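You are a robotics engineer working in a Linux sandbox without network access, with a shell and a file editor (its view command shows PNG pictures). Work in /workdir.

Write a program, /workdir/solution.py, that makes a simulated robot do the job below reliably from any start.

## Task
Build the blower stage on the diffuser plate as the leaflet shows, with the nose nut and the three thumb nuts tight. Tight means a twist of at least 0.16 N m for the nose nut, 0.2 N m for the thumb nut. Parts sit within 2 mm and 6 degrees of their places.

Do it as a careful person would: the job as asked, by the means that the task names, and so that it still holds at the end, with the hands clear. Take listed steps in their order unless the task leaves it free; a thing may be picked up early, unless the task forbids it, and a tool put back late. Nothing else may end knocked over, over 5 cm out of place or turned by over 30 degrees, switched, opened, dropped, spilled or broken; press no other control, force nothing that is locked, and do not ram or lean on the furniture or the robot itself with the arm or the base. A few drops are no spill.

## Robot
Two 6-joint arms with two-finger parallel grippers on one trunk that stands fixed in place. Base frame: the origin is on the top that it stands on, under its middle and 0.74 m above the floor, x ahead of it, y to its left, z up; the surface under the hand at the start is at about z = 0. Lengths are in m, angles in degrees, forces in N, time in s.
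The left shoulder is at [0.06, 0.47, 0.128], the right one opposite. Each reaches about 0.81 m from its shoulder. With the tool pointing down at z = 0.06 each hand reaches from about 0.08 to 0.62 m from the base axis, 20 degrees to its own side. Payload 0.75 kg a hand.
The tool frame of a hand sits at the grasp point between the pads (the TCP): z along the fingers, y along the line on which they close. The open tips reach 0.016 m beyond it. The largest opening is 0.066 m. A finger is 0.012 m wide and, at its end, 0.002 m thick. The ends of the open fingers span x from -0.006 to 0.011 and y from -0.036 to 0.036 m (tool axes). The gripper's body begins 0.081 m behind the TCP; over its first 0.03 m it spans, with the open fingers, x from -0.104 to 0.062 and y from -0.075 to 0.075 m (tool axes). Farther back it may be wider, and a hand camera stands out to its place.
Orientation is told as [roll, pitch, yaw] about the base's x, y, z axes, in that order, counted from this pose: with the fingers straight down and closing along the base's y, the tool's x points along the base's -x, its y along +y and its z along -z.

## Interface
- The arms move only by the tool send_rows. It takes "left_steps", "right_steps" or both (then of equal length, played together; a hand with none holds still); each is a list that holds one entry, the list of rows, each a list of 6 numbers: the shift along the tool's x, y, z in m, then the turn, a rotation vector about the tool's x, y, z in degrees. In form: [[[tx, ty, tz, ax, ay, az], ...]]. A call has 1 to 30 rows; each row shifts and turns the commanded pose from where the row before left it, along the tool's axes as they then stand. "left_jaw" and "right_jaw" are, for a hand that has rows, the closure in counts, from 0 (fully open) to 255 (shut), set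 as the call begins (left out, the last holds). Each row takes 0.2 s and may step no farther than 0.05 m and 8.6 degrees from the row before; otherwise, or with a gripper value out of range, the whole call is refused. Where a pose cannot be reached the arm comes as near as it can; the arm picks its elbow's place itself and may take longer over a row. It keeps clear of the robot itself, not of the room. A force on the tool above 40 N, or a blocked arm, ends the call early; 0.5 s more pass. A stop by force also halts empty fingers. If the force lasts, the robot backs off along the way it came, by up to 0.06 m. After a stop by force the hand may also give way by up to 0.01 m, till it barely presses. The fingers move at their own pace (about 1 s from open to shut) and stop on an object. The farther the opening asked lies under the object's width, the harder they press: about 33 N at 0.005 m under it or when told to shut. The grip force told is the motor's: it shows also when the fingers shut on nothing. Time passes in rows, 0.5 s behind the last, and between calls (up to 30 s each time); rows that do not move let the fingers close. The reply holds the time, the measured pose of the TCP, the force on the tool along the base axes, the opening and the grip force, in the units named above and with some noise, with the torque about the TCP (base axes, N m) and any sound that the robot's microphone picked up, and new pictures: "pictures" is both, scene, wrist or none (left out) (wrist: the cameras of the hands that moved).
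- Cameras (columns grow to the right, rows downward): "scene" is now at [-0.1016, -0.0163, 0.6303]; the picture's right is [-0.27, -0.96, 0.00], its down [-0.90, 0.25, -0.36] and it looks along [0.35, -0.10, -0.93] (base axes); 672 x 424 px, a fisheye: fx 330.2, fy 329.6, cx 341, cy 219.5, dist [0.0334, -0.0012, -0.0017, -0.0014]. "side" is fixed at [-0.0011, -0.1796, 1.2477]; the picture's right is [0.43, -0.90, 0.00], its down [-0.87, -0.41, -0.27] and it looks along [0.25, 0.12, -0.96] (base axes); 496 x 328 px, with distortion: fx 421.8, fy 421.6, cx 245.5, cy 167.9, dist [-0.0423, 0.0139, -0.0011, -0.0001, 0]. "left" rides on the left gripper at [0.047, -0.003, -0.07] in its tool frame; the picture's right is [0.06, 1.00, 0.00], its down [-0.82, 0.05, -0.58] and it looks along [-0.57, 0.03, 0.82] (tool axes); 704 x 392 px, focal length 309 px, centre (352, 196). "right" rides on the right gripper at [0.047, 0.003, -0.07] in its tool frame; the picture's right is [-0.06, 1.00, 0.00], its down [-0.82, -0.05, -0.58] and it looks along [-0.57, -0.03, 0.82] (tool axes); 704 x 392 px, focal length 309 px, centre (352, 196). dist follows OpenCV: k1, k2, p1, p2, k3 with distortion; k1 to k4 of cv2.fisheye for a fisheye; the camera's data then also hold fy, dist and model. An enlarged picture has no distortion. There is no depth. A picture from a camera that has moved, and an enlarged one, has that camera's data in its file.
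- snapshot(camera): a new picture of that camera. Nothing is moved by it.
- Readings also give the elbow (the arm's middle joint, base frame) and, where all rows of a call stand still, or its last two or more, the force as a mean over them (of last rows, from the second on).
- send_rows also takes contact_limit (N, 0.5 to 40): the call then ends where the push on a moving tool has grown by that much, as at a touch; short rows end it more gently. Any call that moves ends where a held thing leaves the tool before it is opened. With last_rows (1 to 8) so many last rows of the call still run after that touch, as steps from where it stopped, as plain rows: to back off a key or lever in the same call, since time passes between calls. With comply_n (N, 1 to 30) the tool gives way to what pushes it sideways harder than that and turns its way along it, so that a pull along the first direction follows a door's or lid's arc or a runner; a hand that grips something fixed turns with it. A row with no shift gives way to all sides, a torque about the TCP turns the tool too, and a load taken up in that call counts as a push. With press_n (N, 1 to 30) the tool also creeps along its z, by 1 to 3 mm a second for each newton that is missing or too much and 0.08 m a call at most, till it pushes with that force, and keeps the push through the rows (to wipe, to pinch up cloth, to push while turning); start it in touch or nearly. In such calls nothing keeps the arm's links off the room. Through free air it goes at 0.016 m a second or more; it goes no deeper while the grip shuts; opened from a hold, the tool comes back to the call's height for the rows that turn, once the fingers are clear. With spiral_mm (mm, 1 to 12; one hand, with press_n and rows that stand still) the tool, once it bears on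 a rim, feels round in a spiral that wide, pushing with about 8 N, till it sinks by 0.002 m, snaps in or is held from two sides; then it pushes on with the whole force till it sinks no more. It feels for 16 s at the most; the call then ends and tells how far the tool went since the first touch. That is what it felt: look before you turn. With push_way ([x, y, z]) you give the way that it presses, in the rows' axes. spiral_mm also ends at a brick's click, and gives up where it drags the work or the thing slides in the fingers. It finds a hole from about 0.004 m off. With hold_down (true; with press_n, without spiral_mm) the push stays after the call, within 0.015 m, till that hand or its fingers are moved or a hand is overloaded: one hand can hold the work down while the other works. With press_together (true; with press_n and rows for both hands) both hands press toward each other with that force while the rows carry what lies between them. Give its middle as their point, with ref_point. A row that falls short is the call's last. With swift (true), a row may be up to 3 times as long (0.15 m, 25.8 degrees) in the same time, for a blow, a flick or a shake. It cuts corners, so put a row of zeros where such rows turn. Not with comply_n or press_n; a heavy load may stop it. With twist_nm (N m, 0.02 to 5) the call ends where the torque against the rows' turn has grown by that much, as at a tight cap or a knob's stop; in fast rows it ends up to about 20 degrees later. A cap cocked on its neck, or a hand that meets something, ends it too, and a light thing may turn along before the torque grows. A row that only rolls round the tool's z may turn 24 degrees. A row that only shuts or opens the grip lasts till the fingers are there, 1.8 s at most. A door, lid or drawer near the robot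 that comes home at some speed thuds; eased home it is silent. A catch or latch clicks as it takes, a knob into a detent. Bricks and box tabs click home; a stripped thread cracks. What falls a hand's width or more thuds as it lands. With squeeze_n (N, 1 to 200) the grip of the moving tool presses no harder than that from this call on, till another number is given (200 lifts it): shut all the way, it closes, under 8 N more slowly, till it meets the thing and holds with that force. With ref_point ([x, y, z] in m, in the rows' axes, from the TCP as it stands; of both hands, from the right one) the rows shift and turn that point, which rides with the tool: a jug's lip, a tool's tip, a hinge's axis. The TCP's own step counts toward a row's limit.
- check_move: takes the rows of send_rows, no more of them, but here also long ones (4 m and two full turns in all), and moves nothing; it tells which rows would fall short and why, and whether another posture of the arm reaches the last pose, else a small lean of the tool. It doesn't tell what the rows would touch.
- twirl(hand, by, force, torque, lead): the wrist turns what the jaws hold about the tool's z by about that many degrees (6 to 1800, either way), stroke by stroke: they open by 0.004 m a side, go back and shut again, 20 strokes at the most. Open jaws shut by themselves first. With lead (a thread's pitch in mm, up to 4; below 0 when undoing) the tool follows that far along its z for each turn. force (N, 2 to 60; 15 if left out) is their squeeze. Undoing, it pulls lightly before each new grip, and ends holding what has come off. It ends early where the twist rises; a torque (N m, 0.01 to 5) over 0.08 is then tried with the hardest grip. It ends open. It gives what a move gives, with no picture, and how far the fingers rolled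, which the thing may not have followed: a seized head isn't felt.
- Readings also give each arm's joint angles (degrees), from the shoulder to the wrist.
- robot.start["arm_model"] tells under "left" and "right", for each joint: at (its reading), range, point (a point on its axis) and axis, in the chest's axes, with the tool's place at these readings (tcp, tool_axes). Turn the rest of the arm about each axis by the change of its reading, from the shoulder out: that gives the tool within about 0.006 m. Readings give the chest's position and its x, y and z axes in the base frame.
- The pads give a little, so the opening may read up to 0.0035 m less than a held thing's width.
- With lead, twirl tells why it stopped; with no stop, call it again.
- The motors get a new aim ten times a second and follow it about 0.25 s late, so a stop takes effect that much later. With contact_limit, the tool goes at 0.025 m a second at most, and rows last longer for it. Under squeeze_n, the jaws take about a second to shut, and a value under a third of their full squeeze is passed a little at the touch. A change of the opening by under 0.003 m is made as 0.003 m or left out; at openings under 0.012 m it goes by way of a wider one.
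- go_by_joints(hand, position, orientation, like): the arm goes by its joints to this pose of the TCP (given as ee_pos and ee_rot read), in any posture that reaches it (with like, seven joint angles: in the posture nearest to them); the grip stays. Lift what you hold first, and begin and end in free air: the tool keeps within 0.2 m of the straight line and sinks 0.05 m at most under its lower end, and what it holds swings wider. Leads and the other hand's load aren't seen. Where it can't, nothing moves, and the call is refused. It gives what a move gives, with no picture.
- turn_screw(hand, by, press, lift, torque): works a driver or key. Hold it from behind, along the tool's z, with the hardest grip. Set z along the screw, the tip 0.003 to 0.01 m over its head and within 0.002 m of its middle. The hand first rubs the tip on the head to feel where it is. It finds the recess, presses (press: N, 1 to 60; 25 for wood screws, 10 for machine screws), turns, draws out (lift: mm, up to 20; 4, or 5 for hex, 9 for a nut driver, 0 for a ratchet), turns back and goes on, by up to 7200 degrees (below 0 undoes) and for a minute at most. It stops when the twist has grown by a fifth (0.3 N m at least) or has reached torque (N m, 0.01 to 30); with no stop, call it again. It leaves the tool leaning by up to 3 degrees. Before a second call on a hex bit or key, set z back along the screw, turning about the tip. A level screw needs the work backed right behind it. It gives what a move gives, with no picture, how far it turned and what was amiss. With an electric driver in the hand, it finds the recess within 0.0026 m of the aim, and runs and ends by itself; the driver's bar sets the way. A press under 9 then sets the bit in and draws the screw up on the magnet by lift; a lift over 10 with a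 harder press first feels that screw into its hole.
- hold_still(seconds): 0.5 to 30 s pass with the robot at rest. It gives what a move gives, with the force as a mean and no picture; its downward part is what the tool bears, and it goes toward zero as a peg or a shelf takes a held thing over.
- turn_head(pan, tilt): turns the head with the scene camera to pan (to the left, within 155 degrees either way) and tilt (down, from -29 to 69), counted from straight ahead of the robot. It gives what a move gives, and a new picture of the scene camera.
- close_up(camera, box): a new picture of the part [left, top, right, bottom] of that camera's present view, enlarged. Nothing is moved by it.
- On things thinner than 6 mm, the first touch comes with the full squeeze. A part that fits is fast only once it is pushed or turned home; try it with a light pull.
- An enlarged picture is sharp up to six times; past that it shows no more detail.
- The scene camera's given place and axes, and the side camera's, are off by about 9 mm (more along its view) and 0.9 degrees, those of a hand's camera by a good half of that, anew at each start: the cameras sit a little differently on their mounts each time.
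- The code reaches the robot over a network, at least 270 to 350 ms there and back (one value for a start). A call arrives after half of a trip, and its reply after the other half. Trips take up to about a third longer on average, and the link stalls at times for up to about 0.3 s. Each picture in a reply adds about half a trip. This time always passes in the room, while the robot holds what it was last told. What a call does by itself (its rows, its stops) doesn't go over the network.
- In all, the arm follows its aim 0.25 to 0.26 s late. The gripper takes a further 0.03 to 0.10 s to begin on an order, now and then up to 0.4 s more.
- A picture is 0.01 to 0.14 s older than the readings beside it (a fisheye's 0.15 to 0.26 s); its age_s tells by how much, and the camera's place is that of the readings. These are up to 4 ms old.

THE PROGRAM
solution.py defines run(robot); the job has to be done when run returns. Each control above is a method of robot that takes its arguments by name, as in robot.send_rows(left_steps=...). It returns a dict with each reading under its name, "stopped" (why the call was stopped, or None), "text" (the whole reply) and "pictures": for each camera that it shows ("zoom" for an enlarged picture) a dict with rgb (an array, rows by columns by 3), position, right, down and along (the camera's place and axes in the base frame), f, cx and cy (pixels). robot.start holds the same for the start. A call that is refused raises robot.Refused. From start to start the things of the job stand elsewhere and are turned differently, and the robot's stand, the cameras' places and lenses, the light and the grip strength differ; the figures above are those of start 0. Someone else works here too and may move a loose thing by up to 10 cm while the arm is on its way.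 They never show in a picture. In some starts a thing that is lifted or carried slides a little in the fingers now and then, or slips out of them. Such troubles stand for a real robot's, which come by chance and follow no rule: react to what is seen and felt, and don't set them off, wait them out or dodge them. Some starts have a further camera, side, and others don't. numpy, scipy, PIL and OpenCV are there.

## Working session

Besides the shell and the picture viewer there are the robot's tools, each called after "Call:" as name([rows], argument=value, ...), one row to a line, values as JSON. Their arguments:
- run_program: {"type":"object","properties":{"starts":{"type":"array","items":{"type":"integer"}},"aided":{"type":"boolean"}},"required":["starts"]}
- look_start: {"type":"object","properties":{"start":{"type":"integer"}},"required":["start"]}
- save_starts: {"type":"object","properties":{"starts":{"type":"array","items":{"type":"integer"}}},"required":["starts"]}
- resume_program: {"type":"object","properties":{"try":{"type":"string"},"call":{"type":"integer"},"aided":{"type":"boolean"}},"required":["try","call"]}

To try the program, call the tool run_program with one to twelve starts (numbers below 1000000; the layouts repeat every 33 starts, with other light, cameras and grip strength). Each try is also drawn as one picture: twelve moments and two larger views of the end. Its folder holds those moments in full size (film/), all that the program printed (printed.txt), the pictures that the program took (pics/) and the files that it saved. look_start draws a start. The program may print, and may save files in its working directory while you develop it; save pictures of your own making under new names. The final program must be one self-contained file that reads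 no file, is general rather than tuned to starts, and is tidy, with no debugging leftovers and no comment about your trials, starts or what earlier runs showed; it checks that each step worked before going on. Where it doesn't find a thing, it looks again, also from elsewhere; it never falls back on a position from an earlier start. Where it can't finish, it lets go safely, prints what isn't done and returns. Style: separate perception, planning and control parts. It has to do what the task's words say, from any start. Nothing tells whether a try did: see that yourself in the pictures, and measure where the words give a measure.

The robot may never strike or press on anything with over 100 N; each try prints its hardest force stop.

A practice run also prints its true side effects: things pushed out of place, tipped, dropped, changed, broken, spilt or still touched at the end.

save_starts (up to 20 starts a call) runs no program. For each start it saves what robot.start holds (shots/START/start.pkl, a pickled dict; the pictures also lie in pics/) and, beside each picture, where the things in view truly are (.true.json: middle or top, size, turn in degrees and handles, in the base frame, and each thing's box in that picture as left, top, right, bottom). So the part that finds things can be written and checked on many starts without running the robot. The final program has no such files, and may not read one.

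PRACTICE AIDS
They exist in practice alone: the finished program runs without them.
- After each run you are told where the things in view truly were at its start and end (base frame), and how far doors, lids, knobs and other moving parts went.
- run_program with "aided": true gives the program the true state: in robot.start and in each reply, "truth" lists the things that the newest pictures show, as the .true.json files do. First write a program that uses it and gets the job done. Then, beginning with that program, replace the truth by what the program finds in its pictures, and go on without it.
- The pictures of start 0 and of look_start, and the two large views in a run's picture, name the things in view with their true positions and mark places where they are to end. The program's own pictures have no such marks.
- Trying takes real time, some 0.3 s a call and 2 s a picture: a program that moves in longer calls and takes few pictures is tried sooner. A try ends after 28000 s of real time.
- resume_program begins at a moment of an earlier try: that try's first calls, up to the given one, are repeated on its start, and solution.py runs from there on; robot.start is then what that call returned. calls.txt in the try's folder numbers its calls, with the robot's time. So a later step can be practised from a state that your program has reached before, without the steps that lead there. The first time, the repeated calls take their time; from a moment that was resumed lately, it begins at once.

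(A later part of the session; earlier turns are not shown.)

```bash
cd /workdir && ls && wc -l src/*.py && cat build.sh
```

```text
__pycache__
bak
build.sh
dev
mont.py
pics
runs
shots
solution.py
src
start0
v
   136 src/a_base.py
   254 src/b_parts.py
   131 src/c_kin.py
   293 src/d_see.py
   262 src/e_map.py
    63 src/f_stray.py
   425 src/g_plan.py
   256 src/h_ctrl.py
   570 src/j_job.py
  2390 total
#!/bin/bash
# ./build.sh [dev files...]  -> solution.py
cd /workdir; cat src/*.py "$@" > solution.py; python3 -m py_compile solution.py
```

```bash
cd /workdir && ./build.sh && wc -l solution.py && cat src/h_ctrl.py
```

```text
2390 solution.py

# ======================================================================================
# Control: one arm, moved by its joints and corrected by its readings.
# ======================================================================================

ROW_SHIFT, ROW_TURN = 0.045, 8.0 * DEG
SHOULDER, WRIST = [1], [3, 4, 5]
SHOULDER_STIFFNESS = 300.0
OUTWARD_CREEP = 0.6 * MM


def trail(joints, ways):
    """How far the soft joints stand from their command after moving these ways (-1, 0 or 1)."""
    wrist = arm_frames(joints)[1]
    reach, forearm = math.hypot(wrist[0], wrist[1]), math.sin(joints[1] + joints[2])
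    sag = np.array([0, 2.7 * reach, 0.48 * forearm, 0, 0, 0])
    friction = np.array([0.15, 0.15 + 2.0 * reach, 0.7, 0.22, 0.22, 0.22])
    return np.radians(sag - ways * friction)


class Arm:
    """Moves one arm. Poses that go in and out are true poses in the plate's frame."""

    def __init__(self, robot, side):
        self.robot, self.side = robot, side
        start = robot.start
        self.signs = np.array([-1, 1, 1, -1, 1, -1]) if side == "left" else np.ones(6)
        self.shoulder = pose(None, np.add(start["chest position"], start["arm_model"][side]["point"][1]))
        self.model = ArmModel(side, self.shoulder)
        self.parking = backward(tool_down([0.19, 0.03 if side == "left" else -0.03, 0.12], 0))
        self.mounts = []
        self._note(start)
        self.aim = forward(self.joints)

    def _note(self, reply):
        angles = Rotation.from_euler("xyz", reply[self.side + "_ee_rot"], degrees=True)
        told = pose(angles.as_matrix() @ FINGERS_DOWN, reply[self.side + "_ee_pos"])
        joints = backward(inverse(self.shoulder) @ told)
        if joints is None:
            joints = np.radians(np.delete(reply[self.side + "_joint angles"], 2)) * self.signs
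        self.joints, self.opening, self.reply = joints, reply[self.side + "_opening"], reply
        if self.side in reply.get("pictures", {}):
            seat = inverse(told) @ told_camera(reply["pictures"][self.side])
            self.mounts.append(step_between(self.model.rough_mount, seat))

    @property
    def tool(self):
        return self.model.tool(self.joints)

    def anchor(self, joints):
        """Sets the command to a known posture. Tells whether the robot took it."""
        told = self.shoulder @ forward(joints)
        angles = Rotation.from_matrix(told[:3, :3] @ FINGERS_DOWN).as_euler("xyz", degrees=True)
        try:
            self._note(self.robot.go_by_joints(hand=self.side, position=told[:3, 3].tolist(),
                                               orientation=angles.tolist(),
                                               like=np.insert(np.degrees(joints * self.signs), 2, 0).tolist()))
        except self.robot.Refused:
            return False
        self.aim = forward(self.joints if self.reply["stopped"] else joints)
        return not self.reply["stopped"]

    def affirm(self):
        """Sets the command anew to what it is meant to be, since it drifts in long moves."""
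        self.anchor(backward(self.aim))

    def _send(self, rows, **options):
        """Sends rows. A call that ends early leaves the command unknown, so it is then set anew."""
        try:
            self._note(self.robot.send_rows(**{self.side + "_steps": [rows]}, **options))
            reason = self.reply["stopped"] or ("it fell short" if "out of reach" in self.reply["text"] else None)
        except self.robot.Refused as refusal:
            reason = str(refusal)
        if reason:
            self._note(self.robot.hold_still(seconds=0.5))
            self.aim = forward(self.joints)
            any(self.anchor(backed(self.model, self.resting(), rise)) for rise in (0, 0.004, 0.015))
            raise Trouble(f"the {self.side} arm was stopped: {reason}")

    def command(self, commands, rest=2, pictures=None, **options):
        """Sends joint commands, one a row, and rows that stand still after them."""
        rows = []
        for joints in commands:
            goal = forward(joints)
            while True:
                step = step_between(self.aim, goal)
                pieces = math.ceil(max(np.linalg.norm(step[:3]) / ROW_SHIFT,
                                       np.linalg.norm(step[3:]) / ROW_TURN, 1))
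                row = np.r_[(step[:3] / pieces).round(4), (step[3:] / pieces / DEG).round(2)]
                self.aim = nudged(self.aim, np.r_[row[:3], row[3:] * DEG])
                rows.append(row.tolist())
                if pieces == 1:
                    break
        rows += [[0.0] * 6] * rest
        while rows:
            chunk, rows = rows[:30], rows[30:]
            self._send(chunk, **options, **({"pictures": pictures} if pictures and not rows else {}))

    def follow(self, waypoints, pace=0.04, pause=True, **options):
        """Goes through joint waypoints, at so many metres a row, leading the joints by their trail."""
        commands, here = [], self.joints
        lead = here - backward(self.aim)
        for there in waypoints:
            commands += commands[-1:] if pause else []
            step = step_between(forward(here), forward(there))
            count = math.ceil(max(np.linalg.norm(step[:3]) / pace, abs(there - here).max() / (7 * DEG), 1))
            before = here
            for row in range(1, count + 1):
                joints = blend(here, there, row / count)
                moving = abs(joints - before) > 0.03 * DEG / count
                lead = np.where(moving, trail(joints, np.sign(joints - before)), lead)
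                commands.append(joints - lead)
                before = joints
            here = there
        self.command(commands, **options)

    def can_follow(self, waypoints):
        """Whether the robot would let the arm go through these joint waypoints."""
        stops = [self.joints, *waypoints]
        poses = [self.aim] + [forward(blend(a, b, (k + 1) / (28 // len(waypoints))))
                              for a, b in zip(stops, stops[1:]) for k in range(28 // len(waypoints))]
        rows = [(step_between(a, b) / [1, 1, 1, DEG, DEG, DEG]).tolist() for a, b in zip(poses, poses[1:])]
        return "fall short" not in self.robot.check_move(**{self.side + "_steps": [rows]})["text"]

    def reach(self, tool):
        joints = self.model.joints(tool)
        if joints is None:
            raise Trouble(f"a pose is out of the {self.side} arm's reach")
        return joints

    def lever(self):
        """How far the tool stands out from the shoulder."""
        return np.linalg.norm(forward(self.joints)[:2, 3])

    def resting(self):
        """The command at which no joint is driven against its friction."""
        return self.joints - trail(self.joints, np.zeros(6))

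    def relax(self):
        self.command([self.resting()], rest=0)

    def solve(self, held, goal, free):
        """Changes the free joints so as to bring a held frame to the goal's place and heading."""
        def miss(joints):
            frame = self.model.tool(joints) @ held
            turn = rotvec(frame[:3, :3] @ goal[:3, :3].T)[2]
            return np.r_[frame[:3, 3] - goal[:3, 3], turn * 20 * MM][[2] if free == SHOULDER else slice(4)]

        joints = self.joints.copy()
        for _ in range(3):
            errors = miss(joints)
            slopes = np.stack([(miss(joints + step) - errors) / 1e-5 for step in np.eye(6)[free] * 1e-5], 1)
            joints[free] -= np.linalg.lstsq(slopes, errors, rcond=None)[0]
        return joints

    def line_up(self, held, goal, tolerance):
        """Trims the wrist till the shoulder alone would bring a held frame to the goal."""
        limits = np.array([1, 1, 4]) * tolerance / HAND
        command, lead = self.resting(), np.full(3, 0.12 * DEG)
        for _ in range(12):
            before = self.joints[3:]
            errors = self.solve(held, goal, SHOULDER + WRIST)[3:] - before
            off = abs(errors) > limits
            if not off.any():
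                return
            if abs(errors).max() > 8 * DEG:
                raise Trouble(f"the {self.side} arm is not where it was sent")
            command[3:] = before + off * (errors + np.sign(errors) * lead)
            self.command([command], rest=0)
            lead = np.where(off & (abs(self.joints[3:] - before) < 0.1 * DEG), lead + 0.08 * DEG, 0.12 * DEG)

    def sink(self, held, height, slack, force):
        """Lowers a held frame by the shoulder alone, to within some slack of a height or till it bears a force.

        Gives the height reached.
        """
        command, overdrive = self.resting(), -np.inf
        limit = force * self.lever() / SHOULDER_STIFFNESS
        for attempt in range(12):
            frame = self.tool @ held
            if frame[2, 3] < height + slack or overdrive > limit:
                break
            edge = trail(self.joints, np.ones(6))[1]
            wanted = self.solve(held, raised(frame, height - frame[2, 3]), SHOULDER)[1] - edge
            first = command.copy()
            first[1] = max(command[1], self.joints[1] - edge)
            command[1] = wanted if attempt == 0 else first[1] + np.clip(wanted - first[1], 0.17 * DEG, 0.35 * DEG)
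            count = max(1, math.ceil((command[1] - first[1]) / (0.65 * DEG)))
            self.command([first + (command - first) * (row + 1) / count for row in range(count)], rest=0)
            overdrive = command[1] - (self.joints[1] - edge)
        return (self.tool @ held)[2, 3]

    def spiral(self, held, goal):
        """Circles a held frame round the goal by the wrist, ever closer, while the shoulder keeps up its push."""
        command = backward(self.aim)
        level = raised(goal, (self.tool @ held)[2, 3] - goal[2, 3])
        command[3:5] = self.solve(held, level, SHOULDER + WRIST)[3:5]
        radii = np.radians([0.5, *np.linspace(0.9, 0.3, 27), 0])
        self.command([command + np.r_[0, 0, 0, radius * heading(38 * DEG * row)] for row, radius in enumerate(radii)],
                     rest=0)

    def holds_fast(self):
        """Tells by a light pull whether what the fingers hold is fast."""
        self.relax()
        height, command = self.tool[2, 3], self.resting()
        command[1] = self.joints[1] - trail(self.joints, -np.ones(6))[1] - 8 * self.lever() / SHOULDER_STIFFNESS
        self.command([command], rest=1)
        rise = self.tool[2, 3] - height
        self.relax()
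        return rise < 2.2 * MM

    def slide(self, goal, pace=0.015, **options):
        """Moves the tool along a straight line."""
        start = self.tool
        step = step_between(start, goal)
        count = max(1, math.ceil(np.linalg.norm(step[:3]) / 0.03))
        self.follow([self.reach(nudged(start, step * (k + 1) / count)) for k in range(count)], pace, False, **options)

    def _closure(self, opening):
        return {self.side + "_jaw": round(255 * (1 - np.clip(opening / FULL_OPENING, 0, 1)))}

    def jaws(self, opening, **options):
        self.command([], rest=1, **self._closure(opening), **options)

    def open_wide(self):
        if self.opening < FULL_OPENING - 3 * MM:
            self.jaws(FULL_OPENING)

    def roll(self, opening, angle, pace=22 * DEG, **options):
        """Sets the fingers, and then turns the last joint alone to an angle."""
        turn = angle - backward(self.aim)[5]
        count = max(1, math.ceil(abs(turn) / pace))
        row = round(turn / count / DEG, 2)
        self.aim = self.aim @ pose(rot_z(row * count * DEG))
        self._send([[0.0] * 6] + [[0.0] * 5 + [row]] * count, **self._closure(opening), **options)

    @property
    def twist(self):
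        """The torque with which the hand is turning something clockwise."""
        return -np.dot(self.reply[self.side + "_ft_torque"], forward(self.joints)[:3, 2])

    def view(self, box):
        """An enlarged picture of a part of the hand camera's view."""
        return self._view(self.robot.close_up(camera=self.side, box=[int(b) for b in box])["pictures"]["zoom"])

    def last_view(self):
        """The picture that came with the last move."""
        return self._view(self.reply["pictures"][self.side])

    def _view(self, picture):
        seat = nudged(self.model.rough_mount, np.mean(self.mounts, 0))
        joints = backward(inverse(self.shoulder) @ told_camera(picture) @ inverse(seat))
        view = View(picture, self.model.camera(self.joints if joints is None else joints))
        view.joints = self.joints if joints is None else joints
        return view
```

```bash
cd /workdir && cat src/j_job.py
```

```text
# ======================================================================================
# Control: the job.
# ======================================================================================

def is_tight(kind, twists):
    """Whether a nut has borne clearly more than its twist: by much at one reading, or by less at several."""
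    return sum(max(0, twist - kind.thread[1] - 0.03) for twist in twists) > 0.11


class Eyes:
    """Takes the pictures, and keeps the map and the arms' models up to date with them."""

    def __init__(self, robot, arms):
        self.robot, self.arms, self.bench = robot, arms, None

    def find_bench(self):
        """Finds the plate, the mat and the leaflet with the head's camera."""
        for attempt, (pan, tilt) in enumerate([(0, 62), (12, 68), (-12, 55), (0, 48), (25, 60), (-25, 66)] * 2):
            picture = self.robot.turn_head(pan=pan, tilt=tilt)["pictures"]["scene"]
            view = View(picture, told_camera(picture))
            plate = search_plate(view, [0.3, 0], 0.25, 18 * DEG)
            middle = np.clip(view.project(raised(plate, PLATE_TOP)[:3, 3]), 80, view.size - 81).astype(int)
            box = np.r_[middle - 80, middle + 80].tolist()
            picture = self.robot.close_up(camera="scene", box=box)["pictures"]["zoom"]
            close = View(picture, inverse(plate) @ told_camera(picture))
            if fit_camera(close, 16) is None:
                continue
            base = close.camera @ inverse(told_camera(picture))
            view.camera = base @ view.camera
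            mat, leaflet = find_mat(view), find_leaflet(view, 0.04 if attempt < 6 else 0.15)
            if mat is not None and leaflet is not None:
                level = inverse(pose(rot_z(-yaw_of(base)), inverse(base)[:3, 3] * [1, 1, 0]))
                self.bench = Bench(level, mat, leaflet)
                return self.bench
        raise Trouble("the plate, the mat or the leaflet was not found")

    def hand_in(self, arm, view, load=None):
        """What the hand and its load cover."""
        tool = arm.model.tool(view.joints)
        return fingers(tool, arm.opening) + (Part(load[0], tool @ load[1]).bodies() if load else [])

    def sight_plate(self, arm, view, load=None):
        """Improves the arm's model by a picture that shows the plate. Tells whether it did."""
        known = len(arm.model.sightings)
        blockers = self.hand_in(arm, view, load) + [body for part in self.bench.seated for body in part.bodies()]
        if known < 3:
            view.camera = inverse(search_plate(view, [0, 0], 0.05, 10 * DEG)) @ view.camera
        covariance = fit_camera(view, 16 if known < 4 else 11, blockers)
        if covariance is not None:
            arm.model.learn(view.joints, view.camera, covariance)
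        view.camera = arm.model.camera(view.joints)
        return covariance is not None

    def close_up(self, arm, corners, margin):
        """An enlarged picture of the part of the hand camera's view that holds these pixels."""
        size = np.array(HAND_CAMERA["rgb"].shape[1::-1])
        low, high = corners.min(0) - margin, corners.max(0) + margin
        half = np.clip(((high - low) / size).max(), 0.2, 1) * size / 2
        middle = np.clip((low + high) / 2, half, size - half)
        return arm.view(np.r_[middle - half, middle + half])

    def close_up_of(self, arm, kind, frame):
        view = View(HAND_CAMERA, arm.model.camera(arm.joints))
        return self.close_up(arm, view.project(transform(frame, kind.shape.hull)), 22)

    def scan(self, arm, view):
        """Enters what a picture shows in the map. Gives a mask of the pixels that are accounted for."""
        hand = self.hand_in(arm, view)
        doubts, clear = self.bench.update(view, hand)
        for patch in sorted(doubts, key=lambda patch: -patch.detail)[:10]:
            if not self.bench.explains(view, patch):
                self.bench.update(self.close_up(arm, patch.box.reshape(2, 2), 16), hand)
        return clear | self.bench.mask_of_parts(view)

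    def confirm(self, arm, view, part):
        """Checks that a part still lies where the map has it, and sharpens its pose."""
        self.scan(arm, view)
        if part not in self.bench.loose:
            raise Trouble(f"the {part.kind.name} is no longer where it was", part.middle)
        shape, round_part = part.kind.shape, holds(part.kind, part.frame)[1] > 3
        hidden = view.covered(self.hand_in(arm, view), 3)
        fit = max((refit_resting(view, shape, part.frame, hidden, span, 0 if round_part else 8 * DEG)
                   for span in (5 * MM, 13 * MM)), key=lambda fit: fit.share)
        if holds(part.kind, part.frame)[1] == 1:
            other = refit_resting(view, shape, swivelled(shape, part.frame, math.pi), hidden, 9 * MM, 8 * DEG)
            if other.share > max(0.4, fit.share + 0.1):
                part.frame = other.frame
                raise Trouble(f"the {part.kind.name} points the other way")
        if fit.share < 0.3:
            self.bench.loose.remove(part)
            raise Trouble(f"the {part.kind.name} was not made out from close by", part.middle)
        part.frame = pose(part.frame[:3, :3], fit.frame[:3, 3]) if round_part else fit.frame

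    def measure_held(self, arm, kind, held):
        """Where the part sits in the hand."""
        view = self.close_up_of(arm, kind, arm.tool @ held)
        tool = arm.model.tool(view.joints)
        fit = fit_held(view, kind, tool, arm.opening, tool @ held)
        if fit.share < 0.25:
            raise Trouble(f"the {kind.name} was not made out in the fingers")
        return inverse(tool) @ fit.frame

    def look_at_seat(self, arm, view, part):
        """How clearly a part shows in its place, as a share of its edges."""
        fit = refit_resting(view, part.kind.showing, part.frame, view.covered(self.hand_in(arm, view), 3), 2 * MM)
        return fit.share * (np.linalg.norm(fit.frame[:3, 3] - part.frame[:3, 3]) < 2 * MM)


class Job:
    """Builds the stage, one move after another."""

    OFFSETS = np.array([(0, 0, 0), (0, 0, 0), (-1, 0, 0), (0.5, 1, 0), (0.5, -1, 0), (0, 0, 0)]) * MM

    def __init__(self, robot):
        self.arms = {side: Arm(robot, side) for side in ("left", "right")}
        self.eyes = Eyes(robot, self.arms)
        self.bench = self.busy = self.load = self.hint = self.slack = None
        self.shunned, self.searches, self.turns = [], 0, 0

    @property
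    def models(self):
        return {side: arm.model for side, arm in self.arms.items()}

    def path(self, arm, goal):
        cloud = self.load and transform(self.load[1], np.vstack(self.load[0].shape.tiers))
        path = find_path(Relief(self.bench), arm.model, arm.joints, goal, round(arm.opening, 3), cloud)
        if path is None:
            raise Trouble(f"no free way was found for the {arm.side} arm")
        return path

    def travel(self, arm, goal, **options):
        arm.follow(self.path(arm, goal), 0.03 if self.load else 0.04, **options)

    def look_from(self, arm, goal):
        self.travel(arm, goal, pictures="wrist")
        return arm.last_view()

    def call(self, side):
        """Parks the arm that is out, unless it is the one that is called for."""
        if self.busy not in (None, side):
            self.travel(self.arms[self.busy], self.arms[self.busy].parking, rest=0)
        self.busy = side
        return self.arms.get(side)

    # ---- Finding out where things are

    def get_bearings(self):
        for arm in self.arms.values():
            if not any(arm.anchor(arm.parking) for _ in range(3)):
                raise Trouble(f"the {arm.side} arm could not be drawn back")
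        self.bench = self.eyes.find_bench()
        for side, arm in self.arms.items():
            arm.model = ArmModel(side, self.bench.base @ arm.shoulder)
            postures = postures_round(Relief(self.bench), self.call(side).model, UP * PLATE_TOP, 12)
            for joints in sorted(postures[:7], key=lambda q: (q is not postures[0], q[5])) + postures[7:]:
                if len(arm.model.sightings) < 7:
                    self.eyes.sight_plate(arm, self.look_from(arm, joints))
            if len(arm.model.sightings) < 4:
                raise Trouble(f"the {side} hand's camera did not make out the plate")
        left, right = (model.base[:3, 3] * [1, 1, 0] for model in self.models.values())
        middle = pose(rot_z(math.atan2(right[0] - left[0], left[1] - right[1])), (left + right) / 2)
        self.bench.base = middle @ pose(None, -self.arms["left"].shoulder[:3, 3] * [1, 0, 0])

    def search(self, kinds, looks):
        """Looks over the mat till there is a part for each free seat of these kinds."""
        survey = None
        for _ in range(looks):
            if not any(self.bench.lacks(kind) for kind in kinds):
                return
            if survey is None:
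                survey = Survey(self.bench, self.models, self.hint, 7 * self.searches)
                self.searches += 1
            side, joints = survey.next_look(self.busy)
            arm = self.call(side)
            arm.open_wide()
            if find_path(survey.relief, arm.model, arm.joints, joints, FULL_OPENING):
                view = self.look_from(arm, joints)
                survey.note(view, arm.tool, self.eyes.scan(arm, view))

    def find_stray(self, kind):
        """Looks from many sides at the place where a part went astray. Gives the lump that it makes, or None."""
        relief, looks = Relief(self.bench), []
        place = self.hint * [1, 1, 0] + UP * min(relief.height(self.hint, Relief.WIDE), PLATE_TOP)
        for side in sorted(self.arms, key=lambda side: side != self.busy):
            for joints in postures_round(relief, self.models[side], place, 5):
                arm = self.call(side)
                arm.open_wide()
                view = self.look_from(arm, joints)
                looks.append((view, self.eyes.hand_in(arm, view)))
        cloud = carve(self.bench, relief, kind, place, looks)
        return None if cloud is None else lump_of(kind, cloud)

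    # ---- Moving parts

    def pick(self, arm, move):
        part, kind = move.part, move.part.kind

        def stance():
            fit = fit_hand(Relief(self.bench, part), grasp(kind, part.frame, move.spin, move.lean), move.width,
                           () if move.seats else nudges_for(kind, move.width))
            if fit is None:
                raise Trouble(f"there is no room for the fingers at the {kind.name}")
            return fit[:2]

        planned = grasp(kind, part.frame, move.spin, move.lean)
        tool, opening = stance()
        depth = max(body[:, 2].max() for body in part.bodies()) - transform(tool, TIPS)[2]
        approach = withdrawn(arm.model, arm.reach(tool), depth + 25 * MM)
        arm.jaws(opening)
        if self.bench.room_from_robot(tool, opening) < 40 * MM:
            if not arm.can_follow(self.path(arm, approach) + [arm.reach(raised(tool, -2 * MM))]):
                self.shunned.append((arm.side, planned, np.inf))
                return
        view = self.look_from(arm, approach)
        if not kind.rough:
            self.eyes.confirm(arm, view, part)
        self.shunned.append((arm.side, planned, 3.0))
        tool, narrower = stance()
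        arm.affirm()
        if narrower < opening:
            arm.jaws(narrower)
        for _ in range(3):
            arm.slide(raised(tool, 4 * MM), rest=0)
            arm.line_up(np.eye(4), tool, 1 * MM)
            miss = arm.sink(np.eye(4), tool[2, 3], 1.2 * MM, 4) - tool[2, 3]
            if miss > 3 * MM:
                raise Trouble(f"a finger landed on something at the {kind.name}")
            if miss > -2.5 * MM:
                break
        arm.jaws(0)
        if not (2.5 * MM if kind.rough else move.width - 5 * MM) < arm.opening < move.width + 2.5 * MM:
            raise Trouble(f"the fingers missed the {kind.name}", part.middle)
        held = inverse(arm.tool) @ part.frame
        held[1, 3] -= transform(held, UP * kind.tips)[1] - 0.3 * MM
        self.bench.loose.remove(part)
        self.load = kind, held
        self.shunned.pop()
        arm.follow([above(arm.model, arm.joints, 25 * MM)], 0.015, rest=0)

    def let_go(self, arm, width, **options):
        """Opens the fingers a little, with the arm at rest, and draws them back."""
        self.load = None
        fit = fit_hand(Relief(self.bench), arm.tool, width)
        arm.jaws(fit[1] if fit else width + 8 * MM)
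        arm.follow([withdrawn(arm.model, arm.joints, 45 * MM)], 0.015, **options)

    def set_down(self, arm, goal, tool):
        """Sets the part in the hand down on the mat, with the hand in the attitude of a given pose."""
        kind, held = self.load
        middle = UP * kind.shape.height / 2
        tool = shifted(tool, transform(goal, middle) - transform(tool @ held, middle))
        tool = raised(tool, -transform(tool @ held, kind.shape.hull)[:, 2].min())
        self.travel(arm, backed(arm.model, arm.reach(tool), 15 * MM), rest=0)
        arm.affirm()
        arm.sink(np.eye(4), tool[2, 3] - 2 * MM, 1 * MM, 3)
        part = Part(kind, kind.at_rest(arm.tool @ held))
        self.let_go(arm, arm.opening + 2 * MM, rest=0)
        if kind.rough:
            self.hint = part.middle
        else:
            self.bench.enter(part)

    def unload(self, arm):
        """Sets the part in the hand down wherever that is easiest."""
        goal, tool = Planner(self.bench, self.models, self.shunned).unloading(arm.side, *self.load)
        self.shunned.append((arm.side, tool, 20.0))
        self.set_down(arm, goal, tool)
        self.shunned.pop()

    def retrieve(self, lump):
        """Brings a lump onto the mat."""
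        self.hint = lump.middle
        self.bench.loose.append(lump)
        try:
            if move := Planner(self.bench, self.models, self.shunned).retrieval(lump):
                self.pick(self.call(move.side), move)
        finally:
            self.bench.loose = [part for part in self.bench.loose if part is not lump]
        if self.load:
            self.unload(self.arms[self.busy])

    def hover(self, arm, seat):
        """The posture that holds the part in line with its seat, above the first rim that it has to pass."""
        kind, held = self.load
        return backed(arm.model, arm.reach(raised(seat, kind.entries[0] - seat[2, 3]) @ inverse(held)), 19 * MM)

    def back_off(self, arm):
        kind, held = self.load
        arm.follow([backed(arm.model, arm.joints, kind.entries[0] + 17 * MM - (arm.tool @ held)[2, 3])], rest=1)

    def pass_rim(self, arm, seat, top, offset):
        """Feeds the part in the hand past a rim at some height, feeling round if it lands on it. Tells if it is in."""
        kind, held = self.load
        depth = min(top - seat[2, 3] - kind.travel, 5.5 * MM)
        aim = shifted(seat, offset + UP * (top - seat[2, 3] - MM))
        arm.affirm()
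        arm.sink(held, top + 6 * MM, 1.5 * MM, 3)
        arm.line_up(held, shifted(aim, -OUTWARD_CREEP * heading(bearing(arm.model, aim[:3, 3]))), 0.45 * MM)
        landed = arm.sink(held, top - 5.5 * MM, 1.5 * MM, 3) > top - 0.7 * depth
        if landed:
            arm.spiral(held, aim)
            arm.sink(held, top - 6.5 * MM, 1.5 * MM, 4)
        if kind is not VANE and (landed or depth < 5 * MM):
            self.load = kind, self.eyes.measure_held(arm, kind, held)
        frame = arm.tool @ self.load[1]
        highest = frame[2, 3] + 0.6 * kind.shape.radius * math.sin(tilt_of(inverse(seat) @ frame))
        return highest < top - 0.55 * depth and np.linalg.norm(frame[:2, 3] - seat[:2, 3]) < 2.8 * MM

    def enter(self, arm, seat):
        """Brings the part in the hand onto whatever it has to slide over or into."""
        kind, relief = self.load[0], Relief(self.bench)
        for offset in self.OFFSETS:
            self.load = kind, self.eyes.measure_held(arm, *self.load)
            if not relief.admits(raised(seat @ inverse(self.load[1]), 4 * MM), round(arm.opening, 3), Relief.TIGHT):
                raise Trouble(f"the {kind.name} has shifted too far in the fingers")
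            if abs(self.hover(arm, seat) - arm.joints).max() > 2 * DEG:
                arm.follow([self.hover(arm, seat)], rest=0)
            if all(self.pass_rim(arm, seat, top, offset) for top in kind.entries):
                return
            self.back_off(arm)
        raise Trouble(f"the {kind.name} did not go in")

    def lower(self, arm, seat):
        """Lowers a part that has entered onto its seat, by short stages. Where it binds, the hand eases off."""
        kind, held = self.load
        for _ in range(14):
            left = (arm.tool @ held)[2, 3] - seat[2, 3]
            if left < 9 * MM:
                break
            goal = raised(seat, max(left - 13 * MM, 4 * MM))
            arm.slide(goal @ inverse(held), 4.5 * MM, rest=0)
            if (arm.tool @ held)[2, 3] > goal[2, 3] + 8 * MM:
                arm.slide(raised(seat, left + 3 * MM) @ inverse(held), 4.5 * MM, rest=0)
                arm.line_up(held, raised(seat, (arm.tool @ held)[2, 3] - seat[2, 3]), 0.45 * MM)
                arm.sink(held, goal[2, 3], 1.5 * MM, 5)
        if arm.sink(held, seat[2, 3] - 3 * MM, 1 * MM, 4) > seat[2, 3] + 3 * MM:
            raise Trouble(f"the {kind.name} stuck on its way down")

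    def insert(self, arm, seat):
        (kind, held), part = self.load, Part(self.load[0], seat)
        if kind.thread:
            attitude = stance_at(arm.model, kind, seat[:3, 3])[:3, :3]
            seat = pose(attitude @ rot_z(yaw_of(held)) @ np.diag([1, -1, -1]), seat[:3, 3])
        self.eyes.sight_plate(arm, self.look_from(arm, self.hover(arm, seat)), self.load)
        if kind.thread:
            self.start_thread(arm, seat, part)
            self.screw(arm)
        else:
            self.enter(arm, seat)
            self.lower(arm, seat)
            self.bench.seated.append(part)
            self.leave(arm, part)

    def leave(self, arm, part):
        """Lets go of a part and checks that it stays in its seat. One that doesn't is looked for there first."""
        self.let_go(arm, part.kind.width, pictures="wrist")
        enough = 0.48 if part.kind in (VANE, SEAL) else 0.25
        if self.eyes.look_at_seat(arm, arm.last_view(), part) < enough and not self.inspect(arm, part, enough):
            self.bench.seated.remove(part)
            self.bench.tumbled.add(part.kind)
            if not part.kind.thread:
                self.bench.enter(Part(part.kind, raised(part.frame, 2 * MM)))
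            raise Trouble(f"the {part.kind.name} is not in its seat", part.middle)

    def inspect(self, arm, part, enough):
        """Looks at a part's place from other sides. Tells whether the part shows well enough from one of them."""
        relief = Relief(self.bench)
        for turn, lean in ((0, 0), (70, 0), (-70, 0), (0, -25), (130, 0)):
            joints = looking_at(arm.model, part.middle, 0.19, turn * DEG, lean * DEG, -0.2)
            if joints is not None and in_free_air(relief, arm.model, joints, 0.025):
                self.travel(arm, joints)
                if self.eyes.look_at_seat(arm, self.eyes.close_up_of(arm, part.kind, part.frame), part) >= enough:
                    return True
        return False

    # ---- Nuts

    def start_thread(self, arm, seat, nut):
        """Presses the nut in the hand onto its thread and gives it the first stroke, till it has caught."""
        kind, start = nut.kind, seat[2, 3] + nut.kind.travel
        for _ in range(4):
            self.enter(arm, seat)
            if arm.sink(self.load[1], start - 4 * MM, 0, 5) < start + 5 * MM:
                load, self.load = self.load, None
                self.slack, self.turns = nut, THREAD_TURNS - STROKE / math.pi
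                self.bench.seated.append(nut)
                arm.roll(0, STROKE)
                if arm.holds_fast():
                    return
                self.bench.seated.remove(nut)
                self.load, self.slack = load, None
                arm.roll(0, -STROKE)
            self.back_off(arm)
        raise Trouble(f"the {kind.name} did not catch its thread")

    def on_thread(self):
        """The nut that is not tight yet, where it stands now."""
        return Part(self.slack.kind, raised(self.slack.frame, self.turns * self.slack.kind.thread[0]))

    def regrip(self, arm, kind, place):
        """Opens the fingers, winds the hand back, and brings it round a nut with its axis on the nut's."""
        stance, held = stance_at(arm.model, kind, place), coaxial(kind)

        def astray():
            sunk = (arm.tool @ held)[2, 3] < place[2] - 2.5 * MM
            return sunk or arm.tool[:3, 2] @ stance[:3, 2] < math.cos(2.5 * DEG)

        arm.roll(kind.width + 9 * MM, -STROKE)
        for _ in range(3):
            if astray():
                over = backed(arm.model, arm.reach(stance), 8 * MM)
                arm.follow([above(arm.model, arm.joints, 10 * MM), over], rest=0)
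                arm.affirm()
            arm.sink(held, place[2], 1.2 * MM, 3)
            frame = arm.tool @ held
            arm.line_up(held, pose(frame[:3, :3], [*place[:2], frame[2, 3]]), 0.6 * MM)
            if not astray() and (arm.tool @ held)[2, 3] < place[2] + 3 * MM:
                return

    def feel_round(self, arm, kind, place, twists):
        """Turns a nut by short steps and notes the twist after each, till it is tight or the fingers creep off it."""
        while arm.joints[5] < STROKE - 16 * DEG and not is_tight(kind, twists):
            bearing_on = sum(twist > 0.09 for twist in twists[-6:]) > 0
            arm.roll(0, arm.joints[5] + (6 if bearing_on else 16) * DEG)
            twists.append(arm.twist)
            if not -0.5 * MM < transform(inverse(arm.tool), place)[0] < 6 * MM:
                return

    def screw(self, arm):
        """Runs the nut that has caught down its thread by whole strokes, and feels its way through the last turn."""
        nut, kind, twists = self.slack, self.slack.kind, []
        for _ in range(12):
            place = self.on_thread().frame[:3, 3]
            self.regrip(arm, kind, place)
            if self.turns > STROKE / math.pi + 0.5:
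                self.turns -= STROKE / math.pi
                arm.roll(0, STROKE)
            else:
                self.feel_round(arm, kind, place, twists)
                self.turns = max(0, self.turns - (arm.joints[5] + STROKE) / (2 * math.pi))
            if abs(arm.opening - kind.width) > 4 * MM:
                raise Trouble(f"the fingers came off the {kind.name}")
            if is_tight(kind, twists):
                self.slack = None
                return self.leave(arm, nut)
        raise Trouble(f"the {kind.name} did not get tight")

    def screw_on(self, arm):
        """Goes back to the nut that is not tight yet, if it is still on its thread."""
        nut = self.on_thread()
        if not self.inspect(arm, nut, 0.25):
            self.bench.seated.remove(self.slack)
            self.bench.tumbled.add(nut.kind)
            self.slack = None
            raise Trouble(f"the {nut.kind.name} has come off its thread", nut.middle)
        stance = arm.reach(stance_at(arm.model, nut.kind, nut.frame[:3, 3]))
        arm.jaws(nut.kind.width + 12 * MM)
        self.travel(arm, backed(arm.model, stance, 8 * MM), rest=0)
        arm.affirm()
        self.screw(arm)

    # ---- The course of the work

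    def carry_out(self, move):
        arm = self.call(move.side)
        self.pick(arm, move)
        if self.load is None:
            return
        self.shunned.append((arm.side, move.put, 4.0))
        if move.seats:
            self.insert(arm, move.goal)
        else:
            if not move.part.upright:
                self.load = self.load[0], self.eyes.measure_held(arm, *self.load)
            self.set_down(arm, move.goal, move.put)
        self.shunned.pop()

    def recover(self, trouble):
        """Gets the hand clear after a trouble, with nothing in it."""
        arm = self.arms[self.busy]
        self.hint = self.hint if trouble.place is None else trouble.place
        if self.load:
            arm.jaws(0)
        if self.load and arm.opening < 2.5 * MM:
            self.bench.tumbled.add(self.load[0])
            self.load, self.hint = None, arm.tool[:3, 3]
        if self.load:
            arm.follow([above(arm.model, arm.joints, 25 * MM)], 0.015, rest=0)
            self.unload(arm)
        elif Relief(self.bench).gap(transform(arm.tool, finger_cloud(round(arm.opening, 3))), Relief.WIDE) < 20 * MM:
            self.let_go(arm, max(arm.opening, self.slack.kind.width if self.slack else 0) + 2 * MM, rest=0)

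    def track_down(self, kind):
        """Looks for a part near the place where it went astray: on the mat, and then on whatever else is there."""
        for _ in range(4):
            self.search([kind], 8)
            if not self.bench.lacks(kind) or not (lump := self.find_stray(kind)):
                break
            self.retrieve(lump)
        self.hint = None

    def next_move(self, kind):
        """Plans a move, after a look round if a part has gone astray. The search is widened before it is given up."""
        if self.hint is not None:
            self.track_down(kind)
        for looks in (0, 40, 40):
            self.search([kind], looks)
            if move := Planner(self.bench, self.models, self.shunned).plan(kind):
                return move
            self.bench.tumbled.add(kind)
            self.bench.loose = [part for part in self.bench.loose if part.kind is not kind]
        return None

    def fit_all(self, kind):
        """Fills the seats of a kind, and gets over the troubles on the way."""
        trouble, patience = None, 8 + 2 * len(kind.seats)
        for _ in range(10 + 12 * len(kind.seats)):
            try:
                if trouble:
                    self.recover(trouble)
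                    trouble = None
                if self.slack:
                    self.screw_on(self.arms[self.busy])
                if not self.bench.free_seats(kind):
                    return
                if not (move := self.next_move(kind)):
                    break
                self.carry_out(move)
            except Trouble as error:
                trouble, patience = error, patience - 1
                if patience < 0:
                    raise
        raise Trouble(f"no {kind.name} was found that can be brought to its seat")

    def build(self):
        self.get_bearings()
        self.search(KINDS, 40)
        for kind in KINDS:
            self.fit_all(kind)

    def clear_away(self):
        """Sets down whatever is held, and parks the arm that is out."""
        trouble = Trouble("the work is over")
        for _ in range(4):
            try:
                if self.busy:
                    self.recover(trouble)
                self.call(None)
                return
            except Exception as error:
                trouble = Trouble(str(error))
        print(f"The {self.busy} arm was not parked: {trouble}.")

    def left_to_do(self):
        counts = [(len(self.bench.free_seats(kind) if self.bench else kind.seats), kind.name) for kind in KINDS]
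        return ([f"fit {count} x {name}" for count, name in counts if count]
                + ([f"tighten the last {self.slack.kind.name}"] if self.slack else []))


def run(robot):
    job = Job(robot)
    try:
        job.build()
    except Exception as error:
        print(f"The work was stopped: {error}.")
    job.clear_away()
    missing = job.left_to_do()
    print(f"Still to be done: {', '.join(missing)}." if missing else "The stage is built and its nuts are tight.")
```

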